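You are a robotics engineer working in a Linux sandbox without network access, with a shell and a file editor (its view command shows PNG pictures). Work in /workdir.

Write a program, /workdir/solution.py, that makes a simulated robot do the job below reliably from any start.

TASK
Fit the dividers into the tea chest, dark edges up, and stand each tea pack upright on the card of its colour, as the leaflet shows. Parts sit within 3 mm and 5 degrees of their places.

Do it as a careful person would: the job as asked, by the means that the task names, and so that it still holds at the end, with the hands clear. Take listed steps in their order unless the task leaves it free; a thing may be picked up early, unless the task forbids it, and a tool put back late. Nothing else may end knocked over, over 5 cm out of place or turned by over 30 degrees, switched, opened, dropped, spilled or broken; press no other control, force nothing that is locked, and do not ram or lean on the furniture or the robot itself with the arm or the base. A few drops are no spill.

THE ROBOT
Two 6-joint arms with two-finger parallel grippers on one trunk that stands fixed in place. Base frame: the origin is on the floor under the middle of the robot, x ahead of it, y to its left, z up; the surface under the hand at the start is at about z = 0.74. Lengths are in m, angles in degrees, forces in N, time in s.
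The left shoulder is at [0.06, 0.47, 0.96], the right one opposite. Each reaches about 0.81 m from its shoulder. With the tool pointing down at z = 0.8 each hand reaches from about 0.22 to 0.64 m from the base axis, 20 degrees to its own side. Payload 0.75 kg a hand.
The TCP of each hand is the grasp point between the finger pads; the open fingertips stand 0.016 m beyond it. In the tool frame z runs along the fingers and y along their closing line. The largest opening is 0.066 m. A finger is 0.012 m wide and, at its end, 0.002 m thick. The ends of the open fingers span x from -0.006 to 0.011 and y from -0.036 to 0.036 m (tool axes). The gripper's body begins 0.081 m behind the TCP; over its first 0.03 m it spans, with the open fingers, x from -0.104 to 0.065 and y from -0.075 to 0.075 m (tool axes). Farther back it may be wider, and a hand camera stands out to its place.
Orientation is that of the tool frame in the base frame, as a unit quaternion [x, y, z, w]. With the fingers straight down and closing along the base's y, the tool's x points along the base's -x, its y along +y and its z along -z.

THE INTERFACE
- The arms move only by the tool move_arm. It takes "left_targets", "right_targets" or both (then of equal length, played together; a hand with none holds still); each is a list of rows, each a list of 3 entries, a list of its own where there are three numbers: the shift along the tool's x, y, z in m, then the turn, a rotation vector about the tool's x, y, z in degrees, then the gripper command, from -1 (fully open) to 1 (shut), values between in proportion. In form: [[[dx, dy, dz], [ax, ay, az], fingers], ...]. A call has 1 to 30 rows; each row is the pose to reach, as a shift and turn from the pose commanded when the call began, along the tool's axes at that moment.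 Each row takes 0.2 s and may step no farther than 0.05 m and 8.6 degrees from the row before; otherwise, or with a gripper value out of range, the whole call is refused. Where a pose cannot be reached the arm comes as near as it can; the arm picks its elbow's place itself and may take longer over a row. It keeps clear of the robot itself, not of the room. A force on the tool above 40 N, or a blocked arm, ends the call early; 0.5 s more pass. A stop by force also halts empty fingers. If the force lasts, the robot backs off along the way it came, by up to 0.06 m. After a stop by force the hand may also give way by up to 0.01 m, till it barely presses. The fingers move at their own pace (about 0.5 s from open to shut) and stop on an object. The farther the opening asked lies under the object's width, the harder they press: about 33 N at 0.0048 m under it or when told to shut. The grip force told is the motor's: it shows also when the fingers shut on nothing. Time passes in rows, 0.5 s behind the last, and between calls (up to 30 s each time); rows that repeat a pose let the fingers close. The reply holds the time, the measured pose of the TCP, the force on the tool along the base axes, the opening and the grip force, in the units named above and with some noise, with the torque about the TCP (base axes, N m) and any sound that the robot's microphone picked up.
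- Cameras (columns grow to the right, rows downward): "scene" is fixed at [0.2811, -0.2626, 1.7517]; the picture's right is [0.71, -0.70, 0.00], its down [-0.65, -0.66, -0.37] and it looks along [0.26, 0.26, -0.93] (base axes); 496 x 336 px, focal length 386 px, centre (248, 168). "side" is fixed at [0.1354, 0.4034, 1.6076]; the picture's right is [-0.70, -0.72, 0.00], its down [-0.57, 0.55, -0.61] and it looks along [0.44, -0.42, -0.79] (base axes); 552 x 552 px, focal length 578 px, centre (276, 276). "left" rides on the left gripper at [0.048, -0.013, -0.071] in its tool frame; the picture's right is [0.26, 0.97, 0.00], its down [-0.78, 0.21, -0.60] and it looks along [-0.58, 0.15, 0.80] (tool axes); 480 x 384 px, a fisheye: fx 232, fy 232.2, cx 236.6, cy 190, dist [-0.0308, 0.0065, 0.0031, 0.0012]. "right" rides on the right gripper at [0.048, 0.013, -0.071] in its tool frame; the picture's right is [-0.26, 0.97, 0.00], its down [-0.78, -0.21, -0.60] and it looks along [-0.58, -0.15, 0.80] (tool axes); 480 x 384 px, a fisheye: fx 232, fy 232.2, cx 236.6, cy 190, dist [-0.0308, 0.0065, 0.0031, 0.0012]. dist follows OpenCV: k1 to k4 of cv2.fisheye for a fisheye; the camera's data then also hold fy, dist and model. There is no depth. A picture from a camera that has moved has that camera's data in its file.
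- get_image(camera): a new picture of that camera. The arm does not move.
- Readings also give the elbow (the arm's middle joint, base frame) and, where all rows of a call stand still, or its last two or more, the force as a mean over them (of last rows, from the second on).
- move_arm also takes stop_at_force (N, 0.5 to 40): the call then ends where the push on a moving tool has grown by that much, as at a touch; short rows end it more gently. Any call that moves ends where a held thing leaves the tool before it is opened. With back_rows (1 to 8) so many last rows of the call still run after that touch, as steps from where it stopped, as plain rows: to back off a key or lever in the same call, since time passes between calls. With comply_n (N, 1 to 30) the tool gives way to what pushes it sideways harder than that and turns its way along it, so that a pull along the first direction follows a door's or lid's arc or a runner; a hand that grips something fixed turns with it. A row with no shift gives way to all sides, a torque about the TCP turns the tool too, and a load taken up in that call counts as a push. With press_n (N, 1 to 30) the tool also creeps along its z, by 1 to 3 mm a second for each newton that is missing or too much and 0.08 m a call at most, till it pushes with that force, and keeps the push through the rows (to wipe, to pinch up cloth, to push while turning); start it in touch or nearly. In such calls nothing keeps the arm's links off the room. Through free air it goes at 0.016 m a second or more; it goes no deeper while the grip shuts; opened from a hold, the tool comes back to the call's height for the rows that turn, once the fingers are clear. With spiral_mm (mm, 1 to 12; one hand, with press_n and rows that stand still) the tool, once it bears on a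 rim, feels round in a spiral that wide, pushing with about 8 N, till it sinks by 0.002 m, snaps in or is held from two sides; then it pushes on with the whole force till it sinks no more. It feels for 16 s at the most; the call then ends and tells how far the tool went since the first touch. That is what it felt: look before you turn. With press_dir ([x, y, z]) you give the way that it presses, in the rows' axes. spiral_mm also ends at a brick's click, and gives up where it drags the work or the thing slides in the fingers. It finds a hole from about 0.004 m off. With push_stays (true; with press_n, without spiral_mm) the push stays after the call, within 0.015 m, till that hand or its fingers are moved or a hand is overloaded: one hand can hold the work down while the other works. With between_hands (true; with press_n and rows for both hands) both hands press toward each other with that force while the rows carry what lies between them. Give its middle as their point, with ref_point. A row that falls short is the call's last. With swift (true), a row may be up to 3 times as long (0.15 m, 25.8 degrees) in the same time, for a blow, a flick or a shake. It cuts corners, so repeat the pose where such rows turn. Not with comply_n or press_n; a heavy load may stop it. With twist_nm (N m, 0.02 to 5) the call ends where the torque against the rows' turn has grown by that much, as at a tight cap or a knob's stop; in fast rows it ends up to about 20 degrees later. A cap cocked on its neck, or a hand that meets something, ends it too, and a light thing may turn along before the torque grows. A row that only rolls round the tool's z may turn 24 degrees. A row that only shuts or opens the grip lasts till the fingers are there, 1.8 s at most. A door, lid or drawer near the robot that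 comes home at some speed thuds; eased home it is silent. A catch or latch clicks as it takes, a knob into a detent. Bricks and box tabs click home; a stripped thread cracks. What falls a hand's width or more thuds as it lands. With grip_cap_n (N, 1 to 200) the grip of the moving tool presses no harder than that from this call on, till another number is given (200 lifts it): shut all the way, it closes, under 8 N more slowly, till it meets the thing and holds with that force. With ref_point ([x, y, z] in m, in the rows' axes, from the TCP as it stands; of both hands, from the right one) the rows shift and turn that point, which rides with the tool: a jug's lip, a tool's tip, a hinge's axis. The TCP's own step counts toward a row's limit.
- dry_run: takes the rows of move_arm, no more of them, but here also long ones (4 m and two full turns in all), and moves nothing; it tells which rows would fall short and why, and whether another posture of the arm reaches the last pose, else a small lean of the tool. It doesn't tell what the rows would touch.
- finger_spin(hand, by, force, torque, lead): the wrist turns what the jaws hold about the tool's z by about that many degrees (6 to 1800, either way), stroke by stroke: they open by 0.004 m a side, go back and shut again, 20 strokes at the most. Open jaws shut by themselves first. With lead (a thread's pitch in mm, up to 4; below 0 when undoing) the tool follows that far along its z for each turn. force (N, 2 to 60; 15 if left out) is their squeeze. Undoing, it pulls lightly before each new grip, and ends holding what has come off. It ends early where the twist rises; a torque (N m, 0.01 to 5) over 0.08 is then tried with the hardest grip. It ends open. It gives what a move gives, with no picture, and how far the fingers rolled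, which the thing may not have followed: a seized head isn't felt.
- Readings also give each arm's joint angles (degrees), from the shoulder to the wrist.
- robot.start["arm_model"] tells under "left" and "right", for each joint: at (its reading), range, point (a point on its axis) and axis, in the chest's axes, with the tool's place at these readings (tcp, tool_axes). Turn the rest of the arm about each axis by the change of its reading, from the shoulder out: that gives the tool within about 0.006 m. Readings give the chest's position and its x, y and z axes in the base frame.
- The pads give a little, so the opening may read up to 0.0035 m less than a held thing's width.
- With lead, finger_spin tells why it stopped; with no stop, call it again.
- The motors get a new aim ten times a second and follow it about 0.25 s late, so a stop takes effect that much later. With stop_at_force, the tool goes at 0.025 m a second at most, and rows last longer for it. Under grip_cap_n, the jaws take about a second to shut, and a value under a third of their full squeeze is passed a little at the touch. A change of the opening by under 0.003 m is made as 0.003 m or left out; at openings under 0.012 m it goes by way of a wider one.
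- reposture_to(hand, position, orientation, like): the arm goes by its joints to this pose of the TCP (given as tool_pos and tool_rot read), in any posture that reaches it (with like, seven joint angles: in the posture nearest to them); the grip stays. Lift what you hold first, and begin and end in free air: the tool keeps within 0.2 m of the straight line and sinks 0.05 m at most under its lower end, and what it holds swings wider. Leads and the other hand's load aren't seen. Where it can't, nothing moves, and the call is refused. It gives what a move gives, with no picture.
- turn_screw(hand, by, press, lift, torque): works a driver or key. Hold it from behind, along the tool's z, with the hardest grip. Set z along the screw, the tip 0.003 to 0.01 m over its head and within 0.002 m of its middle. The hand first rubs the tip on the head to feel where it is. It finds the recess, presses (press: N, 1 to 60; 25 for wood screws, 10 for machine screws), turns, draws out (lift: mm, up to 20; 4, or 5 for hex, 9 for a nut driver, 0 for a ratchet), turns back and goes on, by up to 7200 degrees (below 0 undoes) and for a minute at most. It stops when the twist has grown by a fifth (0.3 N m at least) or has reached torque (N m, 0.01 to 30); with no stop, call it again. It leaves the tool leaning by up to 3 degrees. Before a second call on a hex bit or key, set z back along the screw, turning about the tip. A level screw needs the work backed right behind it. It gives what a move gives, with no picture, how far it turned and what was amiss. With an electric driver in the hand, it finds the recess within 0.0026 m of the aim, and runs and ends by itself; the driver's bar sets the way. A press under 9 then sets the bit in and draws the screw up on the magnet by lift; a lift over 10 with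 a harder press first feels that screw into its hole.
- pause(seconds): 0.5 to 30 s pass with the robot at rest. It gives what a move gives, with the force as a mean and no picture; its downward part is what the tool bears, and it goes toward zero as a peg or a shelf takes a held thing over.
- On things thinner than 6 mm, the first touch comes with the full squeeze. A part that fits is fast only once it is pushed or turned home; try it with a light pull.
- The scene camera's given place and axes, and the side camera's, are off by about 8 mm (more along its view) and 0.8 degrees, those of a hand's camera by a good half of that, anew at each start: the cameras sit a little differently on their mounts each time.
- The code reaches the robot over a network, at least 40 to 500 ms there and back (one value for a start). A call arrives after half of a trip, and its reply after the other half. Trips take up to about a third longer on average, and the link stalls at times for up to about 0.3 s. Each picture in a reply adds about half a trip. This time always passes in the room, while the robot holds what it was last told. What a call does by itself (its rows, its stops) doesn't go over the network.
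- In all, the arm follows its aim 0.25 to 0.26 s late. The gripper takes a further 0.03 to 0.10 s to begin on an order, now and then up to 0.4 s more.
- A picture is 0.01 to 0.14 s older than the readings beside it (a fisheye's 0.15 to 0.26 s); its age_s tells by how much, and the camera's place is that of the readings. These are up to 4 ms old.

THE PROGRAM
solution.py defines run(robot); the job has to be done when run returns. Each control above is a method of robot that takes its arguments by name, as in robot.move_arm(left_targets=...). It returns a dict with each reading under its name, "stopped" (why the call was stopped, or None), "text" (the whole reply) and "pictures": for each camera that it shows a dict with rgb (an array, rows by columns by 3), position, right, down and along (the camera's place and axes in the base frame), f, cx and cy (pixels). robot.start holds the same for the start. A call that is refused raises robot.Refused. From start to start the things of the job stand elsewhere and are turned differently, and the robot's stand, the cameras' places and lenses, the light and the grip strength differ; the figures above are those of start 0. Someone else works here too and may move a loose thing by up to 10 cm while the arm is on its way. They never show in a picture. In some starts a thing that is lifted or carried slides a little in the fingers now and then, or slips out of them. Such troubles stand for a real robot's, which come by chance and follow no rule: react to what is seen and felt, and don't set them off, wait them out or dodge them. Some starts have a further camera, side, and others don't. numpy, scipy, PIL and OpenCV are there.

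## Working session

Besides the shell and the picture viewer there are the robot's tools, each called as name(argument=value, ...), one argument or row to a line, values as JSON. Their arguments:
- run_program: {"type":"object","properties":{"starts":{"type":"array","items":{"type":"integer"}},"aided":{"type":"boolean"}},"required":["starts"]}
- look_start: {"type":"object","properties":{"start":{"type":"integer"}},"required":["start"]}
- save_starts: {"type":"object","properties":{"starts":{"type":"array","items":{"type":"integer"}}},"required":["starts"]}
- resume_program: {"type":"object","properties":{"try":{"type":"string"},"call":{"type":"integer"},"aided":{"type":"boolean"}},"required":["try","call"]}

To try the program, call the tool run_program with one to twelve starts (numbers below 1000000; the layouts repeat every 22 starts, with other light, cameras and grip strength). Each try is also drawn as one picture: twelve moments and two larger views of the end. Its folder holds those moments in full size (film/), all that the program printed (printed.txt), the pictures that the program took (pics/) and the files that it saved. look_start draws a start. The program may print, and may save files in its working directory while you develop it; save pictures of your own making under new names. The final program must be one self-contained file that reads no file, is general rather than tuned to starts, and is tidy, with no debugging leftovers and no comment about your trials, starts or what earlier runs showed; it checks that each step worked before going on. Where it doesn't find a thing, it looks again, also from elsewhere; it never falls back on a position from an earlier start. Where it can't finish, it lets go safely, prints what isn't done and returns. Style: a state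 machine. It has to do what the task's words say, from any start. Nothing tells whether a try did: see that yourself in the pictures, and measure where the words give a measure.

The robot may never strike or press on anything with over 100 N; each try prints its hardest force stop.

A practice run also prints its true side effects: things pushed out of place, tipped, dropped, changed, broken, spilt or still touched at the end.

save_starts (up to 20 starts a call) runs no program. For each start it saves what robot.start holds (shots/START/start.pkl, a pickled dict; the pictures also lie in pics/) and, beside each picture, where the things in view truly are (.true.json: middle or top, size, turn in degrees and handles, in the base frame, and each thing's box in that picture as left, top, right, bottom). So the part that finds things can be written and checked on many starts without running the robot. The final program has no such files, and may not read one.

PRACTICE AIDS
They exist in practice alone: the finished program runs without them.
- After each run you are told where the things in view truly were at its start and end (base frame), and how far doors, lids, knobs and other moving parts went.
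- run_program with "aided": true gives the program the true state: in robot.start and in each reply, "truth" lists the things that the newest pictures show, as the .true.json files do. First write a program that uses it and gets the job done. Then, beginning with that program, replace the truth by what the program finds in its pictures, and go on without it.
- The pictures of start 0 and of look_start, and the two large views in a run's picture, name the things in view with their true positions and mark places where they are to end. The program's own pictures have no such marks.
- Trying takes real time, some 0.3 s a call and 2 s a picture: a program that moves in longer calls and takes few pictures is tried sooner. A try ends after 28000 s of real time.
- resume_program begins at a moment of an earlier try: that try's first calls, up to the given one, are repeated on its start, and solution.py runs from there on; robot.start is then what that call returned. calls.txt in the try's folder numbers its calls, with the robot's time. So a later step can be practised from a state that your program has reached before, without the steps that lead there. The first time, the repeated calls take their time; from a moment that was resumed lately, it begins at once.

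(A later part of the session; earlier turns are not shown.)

```bash
cd /workdir && sed -n 940,1400p solution.py
```

```text
        def rule_out(thing, half_x, half_y, heights):
            for view in views:
                view.cover(MM * np.array([*product((-half_x, half_x), (-half_y, half_y), heights)]), thing.frame, 1)

        find(self.divider_tray, around(find(self.holder, BENCH, 0.4), 0.07), 0.0)
        rule_out(self.holder, HOLDER_X + 5, LONG / 2 + 5, (0, HOLDER_FLOOR + DIVIDER_TOP))
        find(self.chest, BENCH, 0.85)
        rule_out(self.chest, CHEST_X + 5, CHEST_Y + 5, (0, CHEST_TOP))
        spots = [find(pack, BENCH, 0.0, range(-90, 90, 30)) for pack in self.packs if pack.colour in HUES]
        middle = find(self.tea_tray, around(np.median(spots, axis=0), 0.1), 0.0)
        for pack in sorted(self.packs, key=lambda pack: COLOURS.index(pack.colour)):
            find(pack, around(middle, 0.16), 0.3, range(-90, 90, 10))
            rule_out(pack, *PACK[:2] / 2, PACK[2:])
        for divider, x in zip(self.dividers, HOLDER_SLOTS[::-1]):
            divider.carrier, divider.local = self.holder, offset(x, 0, HOLDER_FLOOR) @ turn("z", -90)

    def fit(self, view, thing, frame, covariance, loaded=True):
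        """Fit a thing's outline; with loaded, the edges of the parts that it carries count too."""
        def outline(eye):
            shape = thing.shape(eye).add(self.surroundings(thing, frame), np.eye(4))
            for part in self.dividers + self.packs:
                if part.carrier is thing:
                    seen = part.shape(carry(inverse(part.local), eye)) if part in self.packs else part.solid
                    shape.add(seen, part.local, loaded)
            return shape

        return Fit(view, outline, frame, covariance)

    def fit_widely(self, view, thing, frame, covariance, starts):
        """The best of several fits that start from poses scattered by the covariance."""
        steps = self.random.multivariate_normal(np.zeros(6), covariance, starts)
        fits = (self.fit(view, thing, frame @ from_vector(step), covariance / 4) for step in steps)
        return max(fits, key=lambda fit: fit.quality)

    def locate(self, view, thing, rough=False):
        """Find a standing thing near its last place or, failing that, anywhere within 12 cm of it."""
        def guesses():
            yield start
            headings = heading(start) + np.arange(-90, 90, 6)
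            found, score = search(view, thing.layers, thing.level, around(start[:2, 3], 0.12), headings)
            if score > 0.2:
                yield found
            if thing in (self.chest, self.holder):  # their patterns repeat, so a fit may be some steps off
                steps = sorted(product(PITCH * np.arange(-2, 3), repeat=2), key=np.linalg.norm)
                yield from [best.frame @ offset(*step) for step in steps[:5]]
                if best.quality < 0.6:
                    yield from (start @ offset(*step) for step in steps[1:21])
                    yield from [best.frame @ offset(*step) for step in steps[:9]]

        wide = doubt(12, 3) if rough else doubt((10, 10, 2), (0.6, 0.6, 8 if thing in self.packs else 3))
        start = thing.frame if rough else thing.standing()
        best = self.fit(view, thing, start, doubt(8, 1) if rough else doubt(2, (0.5, 0.5, 1)))
        for guess in guesses():
            if best.quality > 0.75:
                break
            fit = self.fit(view, thing, guess, wide)
            best = fit if fit.quality > best.quality + 0.02 else best
        thing.lost = best.quality < 0.5 and not rough
        if best.quality < (0.7 if rough else 0.5) or (thing in self.packs and self.blocked(thing, best.frame)):
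            raise Setback(f"the {thing.name} is not to be seen")
        thing.frame = best.frame

    def follow_chest(self, view):
        """Keep track of the chest while a held part hides most of it."""
        close, wide = (self.fit(view, self.chest, self.chest.frame, doubt(*play, offset(z=LINING_TOP)), loaded=False)
                       for play in (((1, 1, 0.6), (0.15, 0.15, 0.4)), (2.5, (0.3, 0.3, 0.6))))
        fit = wide if wide.quality > close.quality + 0.08 else close
        if fit.found > 0.62 * fit.count:
            self.chest.frame = fit.frame
        elif fit.count > 50:
            self.locate(view, self.chest)

    def find(self, view, thing):
        """Find a thing again: standing free, in the chest, in the holder, or astray."""
        if thing.carrier is None and not thing.astray:
            return self.locate(view, thing)
        if thing.carrier is self.chest:
            self.follow_chest(view)
        if thing.carrier is self.holder:
            self.locate(view, self.holder)
        seated = thing.carrier in (self.chest, self.holder)
        fit = self.fit(view, thing, thing.frame, doubt(*thing.PLAY) if seated else doubt(2, 1.5, thing.middle))
        if not seated and fit.quality < 0.6:
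            fit = self.fit_widely(view, thing, thing.frame, doubt(4, 3, thing.middle), 12)
        if fit.quality < 0.5:
            raise Setback(f"the {thing.name} is not where it was")
        thing.frame = fit.frame

    def landings(self, view, part, reach):
        """The likeliest poses in which a part may have come down near its last place, judged by its colour."""
        view, area, finds = deepcopy(view), around(part.frame[:2, 3], reach), []
        if part in self.dividers:
            for thing in {self.holder, *self.dividers} - {part}:
                for frame, low, high in thing.solid.boxes:
                    view.cover(list(product(*zip(low, high))), thing.frame @ frame, 1)
        for attitude, level in product(part.ATTITUDES, (TRAY_FLOOR, TRAY_FLOOR + HOLDER_TOP, CHEST_TOP)):
            size = abs(attitude[:3, :3]) @ part.size
            layers = box_layers("lit orange" if part.colour == "orange" else part.colour, size)
            found, score = search(view, layers, TABLE + level * MM, area, range(-90, 90, 6))
            finds.append((score, found @ offset(z=size[2] / 2) @ attitude @ inverse(part.middle)))
        return [frame for score, frame in sorted(finds, key=lambda entry: -entry[0])[:5] if score > 0.1]

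    def seek(self, views, part, reach):
        """Find a lost part: the pose on which the views agree best."""
        def agreement(frame, covariance=doubt(0.7, 0.5)):
            if self.blocked(part, frame):
                return 0.0
            fits = [self.fit(view, part, frame, covariance) for view in views]
            return sum(fit.found for fit in fits) / np.hypot(sum(fit.count for fit in fits), 150)

        def refined(frame):
            covariance = doubt(5, (10, 3, 3), part.middle)
            for view in views:
                fit = self.fit(view, part, frame, covariance)
                frame, covariance = fit.frame, 4 * fit.covariance + doubt(1, 1) if fit.count else covariance
            return agreement(frame), frame

        seat = self.chest.frame @ part.seat
        guesses = sum((self.landings(view, part, reach) for view in views), [part.frame, part.origin, seat])
        found = [refined(guess) for guess in guesses if guess is not None]
        for view, rank in product(2 * views, (0, 1, 2)):
            found.sort(key=lambda entry: -entry[0])
            quality, best = found[0]
            if quality < 0.8:
                found.append(refined(self.fit_widely(view, part, found[rank][1], doubt(12, 10, part.middle), 10).frame))
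        fell_back = part.origin is not None and np.less(gap(best, part.origin), (0.02, 10)).all()
        if agreement(seat, doubt(*part.PLAY)) > max(0.55, quality - 0.08):
            part.carrier, part.local = self.chest, part.seat
        elif quality > (0.45 if fell_back else 0.62):
            part.carrier, part.local, part.astray = None, best, True
        else:
            raise Setback(f"the {part.name} was not found")

    def locate_held(self, view, part):
        """Find how a part sits between the fingers, where it can slide and swing."""
        swing = np.degrees(np.arctan2(-part.local[2, 0], part.local[0, 0]))
        part.local = shift(part.local[0, 3], 0, part.local[2, 3]) @ turn("y", swing)
        tips = inverse(part.local) @ FINGERTIPS
        best = self.fit(view, part, part.frame, doubt((0.7, 0.3, 0.7), (0.4, 0.7, 0.4), tips))
        slides = [offset(x, 0, z) for x, z in product((-5, 0, 5), (0, -6, -12))]
        swings = [tips @ turn("y", angle) @ inverse(tips) @ offset(z=z)
                  for angle, z in product(range(-72, 73, 12), (0, -16))]
        for guesses, enough, gain in (slides, 0.85, 0.08), (swings, 0.65, 0.15):
            if best.quality < enough:
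                fit = max((self.fit(view, part, part.frame @ guess, doubt((2.5, 0.4, 4), (0.5, 5, 0.5), tips))
                           for guess in guesses), key=lambda fit: fit.quality)
                best = fit if fit.quality > best.quality + gain else best
        if best.quality < 0.35:
            raise Setback(f"the {part.name} is not to be seen in the hand")
        part.frame = best.frame

    def colours(self, view, solid, frame, points):
        """The colours of those points of a frame that neither the solid nor the fingers hide."""
        shape = Shape().add(solid, np.eye(4), edges=False)
        shape.points, pixels = points, view.pixels(points, frame)[None]
        shown = shape.visible(carry(inverse(frame), view.place[:3, 3])) & (view.sample(view.free, pixels)[0] > 0)
        return view.sample(view.rgb, pixels)[0, shown]

    def lettering(self, view, pack):
        """How much the middle of a pack's top differs from its sides, or None if it is hidden."""
        solid = self.surroundings(pack, pack.frame).add(pack.solid, np.eye(4))
        bands = [self.colours(view, solid, pack.frame, patch(22, 2, PACK[2], at=(0, y))) for y in (0, -10, 10)]
        if min(map(len, bands)) < 15:
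            return None
        middle, *sides = (band.mean(0) for band in bands)
        return np.linalg.norm(middle - np.mean(sides, 0)) / np.linalg.norm(middle + 10)

    def read_cards(self, views):
        """Give each pack the compartment whose card has its colour; views are (view, pose of the chest)."""
        scores = []
        for compartment in COMPARTMENTS:
            card = patch(CARD_X - 4, CARD_Y - 4, FLOOR, at=compartment)
            colours = np.vstack([self.colours(view, self.chest.solid, frame, card) for view, frame in views])
            if not len(colours):
                raise Setback("a card is not to be seen")
            scores.append([likeness([colours], pack.colour).mean() for pack in self.packs])
        self.packs = [self.packs[index] for index in linear_sum_assignment(scores, maximize=True)[1]]
        for pack, compartment in zip(self.packs, COMPARTMENTS):
            pack.seat = offset(*compartment, FLOOR) @ offset(pack.CREEP)


# ---------------------------------------------------------------- handling

CLEAR, HIGH = TABLE + 0.13, TABLE + 0.21  # to cross the bench without a pack, and with one
NEAREST_X, WORK_X = 0.19, 0.325
SEAT_DEPTH = LINING_TOP - FLOOR
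STANDING_ROOM = (0.26, 0.62, -0.46, -0.02)
# The way (x, y, z, roll) round a pack that fills the whole opening: one finger goes down first and shoves it along.
STRADDLE = ((-3, 5, 12, 12), (-3, 5, -8, 12), (-3, -2, -8, 12), (-3, -9, -8, 0), (15, -10, -22, 0))


def ease(arm, *targets):
    """The least slack of the joints at these poses; more than a few degrees is worth nothing."""
    return min(7.0, *map(arm.linkage.slack, targets))


def within_reach(arm, target):
    """The target, kept off the robot's body and shifted to or from the shoulder if the joints need some slack."""
    target = shift(max(0.0, NEAREST_X - target[0, 3])) @ target
    way = unit(arm.linkage.shoulder[:2] - target[:2, 3])
    drawn = (shift(*pull * MM * way) @ target for pull in sorted(range(248, -80, -8), key=abs))
    return next((frame for frame in drawn if arm.linkage.slack(frame) >= 4), target)


def lifted(arm, frame, height):
    return within_reach(arm, shift(z=max(0.0, height - frame[2, 3])) @ frame)


def lift_clear(arm, height=CLEAR, pace=12.0):
    arm.move(lifted(arm, arm.frame, height), pace=pace)


def travel(arm, target, height=CLEAR, pace=40.0):
    """Go to the target, crossing the bench at this height or above and turning the way that suits the joints."""
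    start, end = lifted(arm, arm.frame, height), lifted(arm, target, height)
    middle = arm.linkage.forward((arm.angles + arm.linkage.solve(end, arm.linkage.zero)) / 2)[0]
    middle[:3, 3] = (start + end)[:3, 3] / 2
    turning = [within_reach(arm, middle)] if gap(start, end)[1] > 45 else []
    arm.move(start, *turning, end, target, pace=pace)


def park(arm):
    """Take the hand out of the way to its own side, in two stages if the robot finds no way in one."""
    place = shift(0.22, arm.sign * 0.62, 1.0) @ DOWN
    try:
        arm.swing(place)
    except arm.robot.Refused:
        travel(arm, shift(0.12, -arm.sign * 0.15) @ place)
        arm.swing(place)


def hover(world, arm, thing, hold, height):
    """Go above a thing and find it from there; returns that view."""
    travel(arm, within_reach(arm, offset(z=height) @ thing.frame @ hold))
    view = arm.look()
    world.find(view, thing)
    return view


def shut(arm, thing, width, force):
    arm.grip(0.0, force)
    if abs(arm.width - width) > 4.5:
        raise Setback(f"the fingers missed the {thing.name}")


def descend(world, arm, thing, hold, width, force, height):
    """Come down on a thing, looking at the height (mm) and at the bottom, and shut the fingers on it."""
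    for level, tolerance in (offset(z=height), 3.0), (np.eye(4), 2.0):
        arm.settle(level @ thing.frame @ hold, tolerance - 0.7)
        world.find(arm.look(), thing)
        if arm.miss(level @ thing.frame @ hold) > 15:
            raise Setback(f"the {thing.name} has moved")
        arm.settle(level @ thing.frame @ hold, tolerance)
    if arm.miss(thing.frame @ hold) > 5:
        raise Setback(f"the fingers do not get round the {thing.name}")
    shut(arm, thing, width, force)


def grasp(world, arm, thing, hold, width, opening, force, heights):
    arm.opening = opening
    hover(world, arm, thing, hold, heights[0])
    descend(world, arm, thing, hold, width, force, heights[1])


def choose_hold(world, arm, part):
    """The best way to hold an upright part, which is the same from either end."""
    def merit(choice):
        frame, hold = choice
        targets = [offset(z=height) @ place @ hold
                   for place in (frame, world.chest.frame @ part.seat) for height in (0, 55)]
        cramp = min(0.0, world.room(part, frame @ hold, part.OPENING) - 1)
        return ease(arm, *targets) + 2 * cramp - gap(frame, part.frame)[1] / 45

    part.frame, hold = max(product([part.frame, part.frame @ turn("z", 180)], map(part.hold, part.LEANS)), key=merit)
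    return hold


def easiest_hold(arm, part, frame, depth=16.0):
    holds = (part.hold(lean, depth) for lean in part.LEANS)
    return max(holds, key=lambda hold: ease(arm, frame @ hold, offset(z=55) @ frame @ hold))


def pick(world, arm, part):
    """Take an upright part and lift it clear of its neighbours."""
    arm.opening = part.OPENING
    for _ in range(3):
        hold = choose_hold(world, arm, part)
        expected = part.frame
        hover(world, arm, part, hold, part.DEPTH + 55)
        if np.less(gap(expected, part.frame), (0.012, 12)).all():
            break
    descend(world, arm, part, hold, part.WIDTH, part.FORCE, part.DEPTH + 12)
    part.origin = part.frame
    part.ride(arm)
    arm.move(offset(z=25) @ arm.frame, within_reach(arm, offset(z=part.LIFT) @ arm.frame), pace=12.0)


def pick_flat(world, arm, divider, attempt):
    """Take a divider that has fallen on its face, in another way at each attempt."""
    def merit(hold):
        tool = offset(z=4) @ divider.frame @ hold
        return ease(arm, tool, offset(z=45) @ tool) + 2 * min(5.0, world.room(divider, tool, opening))

    opening = DIVIDER_TOP + 9
    hold = sorted(divider.flat_holds(), key=merit, reverse=True)[2 * attempt]
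    grasp(world, arm, divider, hold, DIVIDER_TOP, opening, divider.FORCE, (70, 25))
    divider.origin = divider.frame
    divider.ride(arm)
    lift_clear(arm)


def hand_over(world, left, right, divider):
    """The right hand takes, by its faces, a divider that the left one holds across its height."""
    if inverse(divider.local)[0, 3] < 0:
        divider.local = divider.local @ turn("z", 180)
    if divider.length == LONG:
        divider.seat = offset(z=FLOOR) @ turn("z", 90)
    held, hold = inverse(divider.local), easiest_hold(right, divider, world.chest.frame @ divider.seat, divider.DEPTH)
    meetings = (shift(WORK_X, 0, CLEAR + 0.1) @ turn("xyz", angles) @ turn("z", flip) for flip, *angles
                in product((0, 180), (30, 45, 60), (-20, 0, 20), range(-60, 61, 20)))
    meeting = max(meetings, key=lambda frame: min(left.linkage.slack(frame @ held), right.linkage.slack(frame @ hold)))
    travel(left, meeting @ held, meeting[2, 3], pace=25.0)
    try:
        right.opening = divider.OPENING
        travel(right, divider.frame @ offset(z=70) @ hold)
        for height in (35, 0):
            world.find(right.look(), divider)
            right.settle(divider.frame @ offset(z=height) @ hold)
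        shut(right, divider, divider.WIDTH, divider.FORCE)
        divider.ride(right)
    finally:
        free = left if divider.carrier is right else right
        free.grip(FULL_OPENING)
        free.move(free.frame @ offset(z=-70), pace=12.0)
        park(free)


def end_view(arm, face):
    """The pose from which the hand sees that end of a lying pack to which the x of its upper face points."""
    place = shift(*face[:2, 3], max(CLEAR - 0.02, face[2, 3] + 0.03)) @ turn("z", heading(face) + 180)
    tools = (place @ offset(2 * lean - 120) @ leaning(lean) for lean in (20, 5, -10))
    return max(tools, key=lambda tool: ease(arm, tool))


def find_top(world, arm, pack):
    """Tell the ends of a lying pack apart, the nearer one first: only its top bears lettering."""
    if carry(inverse(pack.frame), arm.linkage.shoulder)[2] < 0:
        pack.swap_ends()
    for _ in range(2):
        travel(arm, within_reach(arm, end_view(arm, pack.frame @ pack.upper_face()[0])), CLEAR + 0.05)
        view = arm.look()
        world.find(view, pack)
        lettering = world.lettering(view, pack)
        if lettering is None or lettering < 0.11:
            pack.swap_ends()
        if lettering is not None:
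            return
    raise Setback(f"the ends of the {pack.name} are hidden")


def pick_toppled(world, arm, pack, attempt):
    """Take a lying pack, if possible with the wrist tipped toward its top, in another way at each attempt."""
    def hold(grip, x=15, y=0, z=-22, roll=0):
        (lean, spin), side = grip
        pivot = offset(0, side * FULL_OPENING / 2)
        rolled = offset(x, side * y, z) @ pivot @ turn("x", -side * roll) @ inverse(pivot)
        return face @ rolled @ turn("y", lean) @ turn("z", spin) @ leaning(0)

    def merit(grip):
        tools = [pack.frame @ hold(grip, *step) for step in path]
        room = min(8.0, *(world.room(pack, tool, arm.opening) for tool in tools))
        slack, lean = ease(arm, *tools, offset(z=120) @ tools[-1]), grip[0][0]
        return (slack > 1) * (slack + 2 * room + lean / 20 - 5 * (lean <= 0))

    arm.opening = FULL_OPENING
    find_top(world, arm, pack)
    face, width = pack.upper_face()
    tight = width > pack.OPENING
    arm.opening, path = (FULL_OPENING, STRADDLE) if tight else (pack.OPENING, [()])
    grips = [grip for grip in product(pack.TIPPED, (-1, 1) if tight else (1,)) if merit(grip) > 0]
    if not grips:
        raise Setback(f"the {pack.name} cannot be taken where it lies")
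    grip = sorted(grips, key=merit, reverse=True)[attempt % len(grips)]
    hover(world, arm, pack, hold(grip), 75)
    if tight:
        arm.settle(pack.frame @ hold(grip, *path[0]), 1.5)
        world.find(arm.look(), pack)
        arm.move(*(pack.frame @ hold(grip, *step) for step in path), pace=3.0, free=False)
        shut(arm, pack, width, 2 * pack.FORCE)  # from a lighter grip, opening would be too small a change
        pack.frame = arm.frame @ inverse(hold(grip))
    else:
        descend(world, arm, pack, hold(grip), width, pack.FORCE, 35)
    pack.origin = pack.frame
    pack.ride(arm)
    lift_clear(arm, CLEAR + 0.05)


def set_aside(world, arm, pack):
    """Stand a pack that is held sideways on a free spot; if the hold is too steep for that, lay it there handily."""
    def free(spot):
        return np.min(world.surroundings(pack, spot).distance(patch(50, 50, 8))) > 4 * MM

    def handy(spot):
        """Whether the next hold can be taken there."""
        if upright:
            return ease(arm, *(shift(*spot[:3, 3]) @ offset(z=height) @ pack.hold(22) for height in (0, 55))) > 5
        tool, viewpoint = spot @ offset(15, 0, 12) @ turn("y", 35) @ leaning(0), end_view(arm, spot)
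        return (viewpoint[0, 3] > NEAREST_X and ease(arm, tool, offset(z=55) @ tool, viewpoint) > 5
                and world.room(pack, tool, FULL_OPENING) > 6)

    def merit(spot):
        tool = spot @ attitude @ inverse(pack.local)
        room = min(20.0, world.room(pack, tool, FULL_OPENING))
        return ease(arm, tool, offset(z=120) @ tool) + room - gap(tool, arm.frame)[1] / 45

    world.find(arm.look(), pack)
    upright, (face, width) = pack.local[2, 2] < -0.2, pack.upper_face()
    attitude = np.eye(4) if upright else offset(z=PACK[:2].sum() - width) @ inverse(face)
    spots = filter(free, (shift(*point) for point in grid(STANDING_ROOM, pack.level, 0.04).reshape(-1, 3)))
    spots = filter(handy, (spot @ turn("z", yaw) for spot in spots for yaw in range(0, 360, 30)))
    spot = max(spots, key=merit, default=None)
    if spot is None:
        raise Setback(f"there is no room to put the {pack.name} down")
    put_down(arm, pack, spot @ attitude)


def put_down(arm, part, frame):
    target = frame @ inverse(part.local)
    travel(arm, within_reach(arm, offset(z=50) @ target), HIGH, pace=25.0)
    arm.settle(offset(z=15) @ target)
    arm.move(target, pace=4.0, free=False)
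    part.ride(None)
    release(arm, arm.width + 12, 60)


def release(arm, opening, rise):
    arm.grip(opening)
    arm.rise(rise, pace=8.0)


def drag(world, arm, thing, goal):
    """Slide a thing that is held by its wall to the goal."""
    target = goal @ inverse(thing.standing()) @ arm.frame
    aim = target
    for _ in range(3):
        if np.linalg.norm((target - arm.frame)[:2, 3]) > 5 * MM:
            arm.move(aim, pace=10.0, free=False)
            aim = shift(*np.clip((target - arm.frame)[:2, 3], -0.025, 0.025)) @ aim
    thing.frame = shift(*(arm.frame - target)[:2, 3]) @ goal
    arm.relax()
    release(arm, 30.0, 70)
    world.locate(arm.look(), thing)


def push(arm, chest, home):
    """Push the chest home with both fingertips. It runs the way that it points, so it is steered."""
    start = chest.standing()
    way = carry(inverse(home), start[:3, 3])
    bearing = np.clip(np.degrees(np.arctan2(-way[1], max(-0.9 * way[0], 0.02))), -20, 20)
    fingers = offset(-CHEST_X - 3, 0, 45)
    arm.settle(within_reach(arm, start @ offset(-10, 0, 25) @ fingers @ leaning(20)), 3)
```

```bash
cd /workdir && sed -n 1400,1890p solution.py
```

```text
    arm.settle(within_reach(arm, start @ offset(-10, 0, 25) @ fingers @ leaning(20)), 3)
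    arm.move(within_reach(arm, start @ offset(-10) @ fingers @ leaning(20)), pace=8.0)
    path = [home @ shift(*share * way) @ turn("z", bearing) @ offset(10) @ fingers @ leaning(lean)
            for share, lean in ((0.8, 23), (0.0, 35))]
    arm.move(*(within_reach(arm, target) for target in path), pace=8.0, free=False)
    chest.frame = arm.frame @ inverse(fingers @ leaning(35))
    arm.move(offset(-10) @ arm.frame, offset(-30, 0, 80) @ arm.frame, pace=10.0, free=False)


class Fitting:
    """A part in a hand on its way into its seat; poses are the part's, measured from that seat."""

    def __init__(self, world, arm, part):
        self.world, self.arm, self.part = world, arm, part

    def tool(self, place):
        return self.world.chest.frame @ self.part.seat @ place @ inverse(self.part.local)

    def place(self):
        return inverse(self.world.chest.frame @ self.part.seat) @ self.part.frame

    def look(self):
        if self.arm.width < self.part.WIDTH - 5:
            raise Setback(f"the {self.part.name} has slipped out")
        view = self.arm.look()
        self.world.locate_held(view, self.part)
        self.world.follow_chest(view)

    def settle(self, place, tolerance, point=(0, 0, 0)):
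        self.arm.settle(self.tool(place), tolerance, carry(self.part.local, point), pace=6.0)

    def feel(self, *places, pace=2.0):
        self.arm.move(*map(self.tool, places), pace=pace, free=False)

    def stir(self, top, bottom, radius):
        """Go down in small circles, so that edges that meet slip past each other."""
        angles = np.radians(np.arange(0, 720, 45))
        self.feel(*(offset(radius * np.cos(angle), radius * np.sin(angle), height)
                    for angle, height in zip(angles, np.linspace(top, bottom, len(angles)))), offset(z=bottom))

    def let_go(self):
        self.part.carrier, self.part.local = self.world.chest, self.part.seat
        release(self.arm, self.part.RELEASE, 60)

    def take_again(self):
        arm, part = self.arm, self.part
        hold = easiest_hold(arm, part, part.frame)
        grasp(self.world, arm, part, hold, part.WIDTH, part.RELEASE + 3, part.FORCE, (55, 22))
        part.ride(arm)


class DividerFitting(Fitting):
    """One lower corner goes into its slot first; then the divider swings down into the other."""

    ENTRY = SEAT_DEPTH - 10

    def cornered(self, x, y, z, lift, swing=0.0):
        """The near lower corner at x, y, z, the far one higher by lift and aside by swing (all in mm)."""
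        half = self.part.length / 2
        pitch, yaw = np.degrees(np.arcsin(np.array([lift, swing]) / self.part.length))
        return offset(x - half, y, z) @ turn("z", yaw) @ turn("y", -pitch) @ offset(half)

    def ends(self):
        """How far the two lower corners are from their seats, in mm."""
        points = np.outer((-0.5, 0.5), (self.part.length * MM, 0, 0))
        return (carry(self.place(), points) - points) / MM

    def run(self):
        above = self.cornered(10, 0, SEAT_DEPTH + 20, 32)
        travel(self.arm, self.tool(above), CLEAR, pace=25.0)
        self.look()
        self.settle(above, 2.0)
        self.enter_near_slot()
        self.enter_far_slot()
        self.feel(offset(z=self.ENTRY - 2), offset(z=14), pace=3.0)
        self.finish()

    def enter_near_slot(self):
        """Press the corner to the lining and sweep it across the slot; the slot's floor shows how far it reaches."""
        for sweep, leeway in (1.5, 3.3), (3.0, 4.0), (4.5, 8.0):
            self.settle(self.cornered(10, 0, self.ENTRY, 32), 1.0, (-self.part.length / 2 * MM, 0, 0))
            path = ((3, 0), (1, sweep), (0, -sweep), (0.5 - sweep, sweep / 2), (0.5 - sweep, 0))
            self.feel(*(self.cornered(x, y, self.ENTRY, 32) for x, y in path))
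            self.look()
            x, y, _ = self.ends()[0]
            if x < leeway and abs(y) < 2:
                self.part.local = self.part.local @ offset(min(0.0, 2.0 - x))
                return
        raise Setback(f"the {self.part.name} does not enter its first slot")

    def enter_far_slot(self):
        for sweep in (2.0, 3.5, 5.0):
            path = ((12, 0), (8, 0), (7, sweep), (5, -sweep), (4, sweep / 2), (2, 0))
            self.feel(*(self.cornered(0.5 - sweep, 0, self.ENTRY, lift, swing) for lift, swing in path))
            self.look()
            if self.ends()[:, 2].max() < SEAT_DEPTH - 3:
                return
        raise Setback(f"the {self.part.name} does not enter its second slot")

    def finish(self):
        """Push the divider home, stirring where it catches; the last millimetres are checked once it is let go."""
        for radius, leeway in (0.0, 2), (1.5, 5), (2.5, 8), (3.5, 11):
            height = self.ends()[:, 2].mean()
            if radius or height > 19:
                self.stir(height - 3, height - 10, max(radius, 1.5))
            if self.ends()[:, 2].mean() < 19:
                self.feel(offset(z=-4), pace=3.0)
            self.look()
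            if self.ends()[:, 2].mean() < leeway:
                return self.arm.relax()
        raise Setback(f"the {self.part.name} does not go home")


class PackFitting(Fitting):
    """A pack goes straight down. It drifts a little as the fingers open, so it is aimed off by that much."""

    AIM = offset(0.7, -0.4)

    def look(self):
        super().look()
        if self.part.tilt() > self.part.ASKEW:
            raise Setback(f"the {self.part.name} has swung round in the fingers")

    def run(self):
        above = offset(-8, -8, PACK[2] + 14)
        travel(self.arm, within_reach(self.arm, self.tool(above)), HIGH, pace=25.0)
        self.look()
        self.arm.settle(within_reach(self.arm, self.tool(above)), 12.0)
        self.enter()
        self.finish()

    def enter(self):
        """Go below the rim. A pack that catches on an edge tips in the fingers, toward the side where there is room."""
        aim = np.zeros(2)
        for _ in range(4):
            self.settle(offset(*aim, SEAT_DEPTH + 9), 1.5)
            self.look()
            self.settle(offset(*aim, SEAT_DEPTH + 7), 1.2)
            self.feel(offset(*aim, SEAT_DEPTH - 12), pace=4.0)
            if self.place()[2, 3] > (SEAT_DEPTH - 5) * MM:
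                self.stir(SEAT_DEPTH - 3, SEAT_DEPTH - 12, 2.5)
            self.look()
            height, tilt = gap(self.place(), np.eye(4))
            if height / MM + tilt < SEAT_DEPTH - 5:
                return
            aim = np.clip(aim + 25 * self.place()[:2, 2], -3, 3)
        raise Setback(f"the {self.part.name} does not enter its compartment")

    def finish(self):
        """Lower the pack till it nearly stands, or till the fingers fill the gap to a neighbour."""
        height = 2.0
        if any(pack.carrier is self.world.chest and gap(pack.seat, self.part.seat)[0] < 1.1 * PITCH * MM
               for pack in self.world.packs):
            height = max(height, PACK[2] - carry(inverse(self.part.local), FINGER_WAIST)[2] / MM)
        self.feel(offset(z=height + 3), pace=5.0)
        for _ in range(3):
            self.look()
            self.settle(self.AIM @ offset(z=height), 0.8)
            if np.linalg.norm((self.place() - self.AIM)[:2, 3]) < 1.2 * MM:
                return


# ---------------------------------------------------------------- the job

def clearance(chest, tray):
    """The gap (mm) between the chest and a tray at these poses."""
    border = carry(inverse(tray) @ chest, patch(CHEST_X + 1, CHEST_Y + 1, 0, 2))[:, :2] / MM
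    beyond = abs(border) - (TRAY_X - 20, TRAY_Y - 20)
    return (np.linalg.norm(np.maximum(beyond, 0), axis=1) + np.minimum(beyond.max(1), 0)).min() - 20


class Job:
    """The state machine: each state does one step, checks it, and returns the next state."""

    TRIES = 4
    ROUND_CHEST = (-160, 20, 120, 0, 5), (-150, 180, 150, 55, 0), (-70, 70, 220, 40, 15), (-20, 120, 140, 90, 10)
    ROUND_LOST_THING = (40, 0, 190, 20, -5), (-70, -50, 180, 0, 10), (-10, 100, 180, 70, 5)
    ELSEWHERE = (0, 0, 0), (10, 50, -40), (10, -70, 20), (0, 0, 100)

    def __init__(self, robot):
        self.robot, self.world = robot, World()
        self.left, self.right = Arm(robot, "left"), Arm(robot, "right")
        self.arm, self.part, self.sequel, self.rim = None, None, None, None
        self.homes, self.failures, self.adjustments = {}, Counter(), Counter()
        self.agenda = [self.survey, self.bring_tray, self.bring_chest, self.fit_long_divider, self.fit_short_dividers,
                       self.return_tray, self.fit_packs, self.inspect, self.fit_packs, self.return_chest, self.finish]

    def run(self):
        state = self.agenda[0]
        while state is not None:
            try:
                state = state()
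            except (Setback, self.robot.Refused) as setback:
                print(f"{state.__name__}: {setback}")
                state = self.after_setback(state)

    def step_done(self):
        self.agenda.pop(0)
        self.part = None
        return self.agenda[0]

    def after_setback(self, state):
        self.failures[state, self.part] += 1
        if state in (self.give_up, self.finish):
            return self.report
        return self.back_off if self.failures[state, self.part] < self.TRIES else self.give_up

    def use(self, arm):
        if self.arm not in (arm, None):
            lift_clear(self.arm, CLEAR + 0.06, 30.0)
            park(self.arm)
        self.arm = arm
        return arm

    def view(self, frame, x, y, z, yaw, lean):
        """Look with the hand in use from this place near the frame; y and yaw count toward that arm's side."""
        arm = self.arm
        if not self.holding():
            arm.opening = FULL_OPENING
        place = offset(x, arm.sign * y, z) @ turn("z", -arm.sign * yaw) @ leaning(lean)
        travel(arm, within_reach(arm, frame @ place))
        return arm.look()

    # ------------------------------------------------------------ getting ready

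    def survey(self):
        """Find things roughly; each new attempt looks with other cameras and from other places."""
        if self.arm is None:
            park(self.left)
            park(self.right)
        self.use(None)
        attempt = self.failures[self.survey, None] + self.failures[self.calibrate, None]
        fixed = [] if attempt % 2 else ["scene", "side"][:attempt + 1]
        views = [View(self.robot.get_image(camera=camera)["pictures"][camera])
                 for camera in fixed if camera in self.robot.start["pictures"]]
        for arm, y, yaw in ((self.left, 30, 20), (self.right, 150, 0)) if attempt else ():
            self.use(arm)
            views.append(self.view(shift(np.mean(BENCH[:2]), 0, TABLE), -50, y, 420 - 20 * attempt, yaw, 0))
        self.world.survey(views)
        return self.calibrate

    def calibrate(self):
        """Measure both arms against the chest, read its cards, and look at each tray from above."""
        world, views, sightings, overviews = self.world, [], [], []
        rough = world.chest.frame
        for arm, things in ((self.right, [*world.packs, world.tea_tray]),
                            (self.left, [world.holder, world.divider_tray])):
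            travel(self.use(arm), shift(0.33, arm.sign * 0.25, 0.92) @ turn("z", -arm.sign * 60) @ DOWN)
            arm.find_mount()
            for place in self.ROUND_CHEST:
                view = self.view(world.chest.standing(), *place)
                world.locate(view, world.chest, rough=True)
                sightings.append((arm, arm.angles, inverse(arm.frame) @ world.chest.frame))
                views.append((view, world.chest.frame))
            overviews.append((arm, self.view(things[-1].standing(), -40, 0, 240, 0, 0), arm.angles - arm.bias, things))
        world.read_cards(views)
        world.chest.frame = find_biases((self.left, self.right), sightings)
        for arm, view, angles, things in overviews:
            view.place = arm.linkage.forward(angles + arm.bias)[0] @ arm.mount
            for thing in things:
                thing.frame = shift(*(world.chest.frame - rough)[:2, 3]) @ thing.frame
            for thing in things:
                with suppress(Setback):
                    world.locate(view, thing)
                thing.frame = thing.standing()
        return self.step_done()

    def slide(self, thing, hold, width, goal):
        grasp(self.world, self.arm, thing, hold, width, width + 21, 200, (75, 28))
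        drag(self.world, self.arm, thing, goal)
        if gap(thing.standing(), goal)[0] > 0.03:
            raise Setback(f"the {thing.name} did not slide all the way")

    def bring_tray(self):
        """Draw the dividers' tray closer if the long divider is out of reach."""
        world, holder, long = self.world, self.world.holder, self.world.dividers[0]
        tool = offset(z=70) @ long.frame @ long.hold(5)
        pull = (within_reach(self.left, tool) - tool)[:2, 3]
        world.divider_tray.ride(holder)
        if pull.any():
            self.rim = (world.divider_tray.local @ offset(2 - TRAY_X, 0, TRAY_FLOOR + 1)
                        @ turn("y", -8) @ turn("z", -90) @ leaning(0))
            self.homes.setdefault(holder, holder.standing())
            self.use(self.left)
            self.slide(holder, self.rim, 4.0, shift(*(pull + 0.02 * unit(pull))) @ holder.standing())
        return self.step_done()

    def bring_chest(self):
        """Draw the chest to where both hands reach all of it."""
        world, chest = self.world, self.world.chest

        def merit(frame):
            slack = min(self.left.linkage.slack(frame @ offset(-PITCH / 2, -PITCH, 40) @ leaning(20)),
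                        self.right.linkage.slack(frame @ offset(ROW, 1.5 * PITCH, 140) @ leaning(25)))
            return slack + min(0, *(clearance(frame, tray.frame) - 15 for tray in (world.tea_tray, world.divider_tray)))

        self.homes.setdefault(chest, chest.standing())
        goal = max((shift(WORK_X, y, TABLE) @ turn("z", 3) for y in np.arange(-0.08, 0.08, 0.005)), key=merit)
        arm = self.use(self.left if chest.frame[1, 3] > 0 else self.right)
        wall = (offset((WALL + LINING) / 2 - CHEST_X, arm.sign * 13, CHEST_TOP - 18)
                @ turn("y", -8) @ turn("z", -90 * arm.sign))
        hold = max((wall @ leaning(lean) for lean in (5, 15, 25, 35)),
                   key=lambda hold: ease(arm, chest.frame @ hold, goal @ hold))
        self.slide(chest, hold, WALL + LINING, goal)
        return self.step_done()

    # ------------------------------------------------------------ the parts

    def next_of(self, parts):
        """Go on with the next of these parts; one that lies away from the chest waits till its neighbours are gone."""
        def waits(part):
            return part.lying() and gap(part.frame, self.world.chest.frame)[0] > 0.17

        self.part = min((part for part in parts if not part.checked), key=waits, default=None)
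        if self.part is None:
            return self.step_done()
        if self.part.carrier is self.world.chest:
            return self.check_part
        if self.part.lying():
            return self.pick_fallen_divider if self.part in self.world.dividers else self.pick_fallen_pack
        return self.pick_part

    def fit_long_divider(self):
        return self.next_of(self.world.dividers[:1])

    def fit_short_dividers(self):
        return self.next_of(self.world.dividers[1:])

    def fit_packs(self):
        return self.next_of(self.world.packs)

    def pick_part(self):
        self.sequel = self.fit_part
        pick(self.world, self.use(self.left if self.part in self.world.dividers else self.right), self.part)
        return self.sequel

    def pick_fallen_divider(self):
        self.sequel = self.change_hands
        pick_flat(self.world, self.use(self.left), self.part, self.failures[self.pick_fallen_divider, self.part])
        return self.sequel

    def change_hands(self):
        hand_over(self.world, self.left, self.right, self.part)
        self.arm, self.sequel = self.right, self.fit_part
        return self.sequel

    def pick_fallen_pack(self):
        self.sequel = self.stand_pack_up
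        pick_toppled(self.world, self.use(self.right), self.part, self.failures[self.pick_fallen_pack, self.part])
        return self.sequel

    def stand_pack_up(self):
        set_aside(self.world, self.arm, self.part)
        raise Setback(f"the {self.part.name} was put down for a new hold")

    def fit_part(self):
        fitting = (DividerFitting if self.part in self.world.dividers else PackFitting)(self.world, self.arm, self.part)
        fitting.run()
        fitting.let_go()
        return self.check_part

    def check_part(self):
        part, arm = self.part, self.arm
        arm.opening = FULL_OPENING
        view = hover(self.world, arm, part, easiest_hold(arm, part, part.frame), 55)
        if part.error() > (part.TOLERANCE if self.adjustments[part] < 3 else 3.0):
            return self.adjust_part
        if part in self.world.dividers:
            part.local = part.seat
        elif part.astray and (self.world.lettering(view, part) or 1.0) < 0.2:
            raise Setback(f"the {part.name} stands on its head")
        part.checked = True
        return self.agenda[0]

    def adjust_part(self):
        """Take a part that is in the chest by its top, and centre it or push it home."""
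        world, arm, part = self.world, self.arm, self.part
        self.adjustments[part] += 1
        self.sequel = self.fit_part
        if self.adjustments[part] > 6:
            raise Setback(f"the {part.name} stays {part.error():.1f} mm off")
        fitting = (DividerFitting if part in world.dividers else PackFitting)(world, arm, part)
        fitting.take_again()
        fitting.finish()
        fitting.let_go()
        return self.check_part

    def inspect(self):
        """Have the packs checked once more, as one may have been nudged while its neighbour went in."""
        for pack in self.world.packs:
            pack.checked = False
        return self.step_done()

    # ------------------------------------------------------------ setbacks

    def holding(self):
        return self.part is not None and self.part.carrier is self.arm and self.arm.width > self.part.WIDTH - 5

    def back_off(self):
        """Get the hand clear."""
        arm, part = self.arm, self.part
        if arm is None:
            return self.agenda[0]
        arm.relax()
        if self.holding():
            if part in self.world.packs and (part.tilt() > part.ASKEW or self.failures[self.fit_part, part] == 2):
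                self.sequel = self.stand_pack_up
            lift_clear(arm, TABLE + (part.size[2] + 85) * MM)
        else:
            if part is not None and part.carrier is arm:
                part.ride(None)
            arm.grip(max(arm.opening, arm.width + 8))
            lift_clear(arm)
        return self.get_bearings

    def get_bearings(self):
        """Look for the chest or the holder if it was missed, each time from another side; then pick the job up."""
        place = self.ROUND_LOST_THING[(1 + self.failures[self.get_bearings, self.part]) % 3]
        for thing in self.world.chest, self.world.holder:
            if thing.lost:
                self.world.locate(self.view(offset(z=40) @ thing.standing(), *place), thing)
        if self.holding():
            return self.sequel
        return self.agenda[0] if self.part is None else self.seek_part

    def seek_part(self):
        """Look for the part from three sides; each new attempt looks from elsewhere and farther around."""
        attempt = self.failures[self.seek_part, self.part]
        spot = shift(*self.part.frame[:2, 3], TABLE) @ offset(*self.ELSEWHERE[attempt])
        views = [self.view(spot, *place) for place in self.ROUND_LOST_THING]
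        self.world.seek(views, self.part, 0.16 + 0.05 * attempt)
        return self.agenda[0]

    def give_up(self):
        """Put down what is held and go on to tidying up."""
        arm, held, self.part = self.arm, self.holding() and self.part, None
        self.agenda = [step for step in self.agenda[1:] if step in (self.return_tray, self.return_chest, self.finish)]
        if held:
            beside = (self.world.chest.standing() @ offset(15 - CHEST_X, arm.sign * 2 * CHEST_Y)
                      @ turn("z", -90 * arm.sign))
            with suppress(Setback):
                put_down(arm, held, held.origin if ease(arm, held.origin @ inverse(held.local)) > 0 else beside)
        if arm is not None:
            arm.grip(max(arm.opening, arm.width + 8))
            lift_clear(arm)
        return self.agenda[0]

    # ------------------------------------------------------------ tidying up

    def return_tray(self):
        holder = self.world.holder
        if holder in self.homes:
            self.use(self.left)
            self.slide(holder, self.rim, 4.0, self.homes[holder])
            del self.homes[holder]
        return self.step_done()

    def return_chest(self):
        chest = self.world.chest
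        if chest in self.homes:
            self.use(self.left if self.homes[chest][1, 3] > -0.01 else self.right)
            self.world.locate(self.view(chest.standing(), -CHEST_X - 20, 0, 140, 0, 15), chest)
            if np.less(gap(chest.standing(), self.homes[chest]), (0.035, 27)).all():
                del self.homes[chest]
            elif self.adjustments[chest] < 3:
                return self.push_chest
        return self.step_done()

    def push_chest(self):
        chest = self.world.chest
        self.adjustments[chest] += 1
        push(self.arm, chest, self.homes[chest])
        return self.return_chest

    def finish(self):
        self.use(None)
        return self.report

    def report(self):
        for part in self.world.dividers + self.world.packs:
            if not part.checked:
                print(f"Not done: the {part.name} is not in its place.")
        for thing in self.homes:
            print(f"Not done: the {thing.name} is not back where it stood.")


def run(robot):
    Job(robot).run()
```

```bash
cd /workdir && cp solution.py final_v3.py && cp -r src src_v8 && md5sum solution.py && python3 -m pyflakes solution.py 2>&1 | head; grep -n "truth\|open(" solution.py | head
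```

```text
9a4fba86e73116538b1471a36735c6cd  solution.py
python3.13: No module named pyflakes
```

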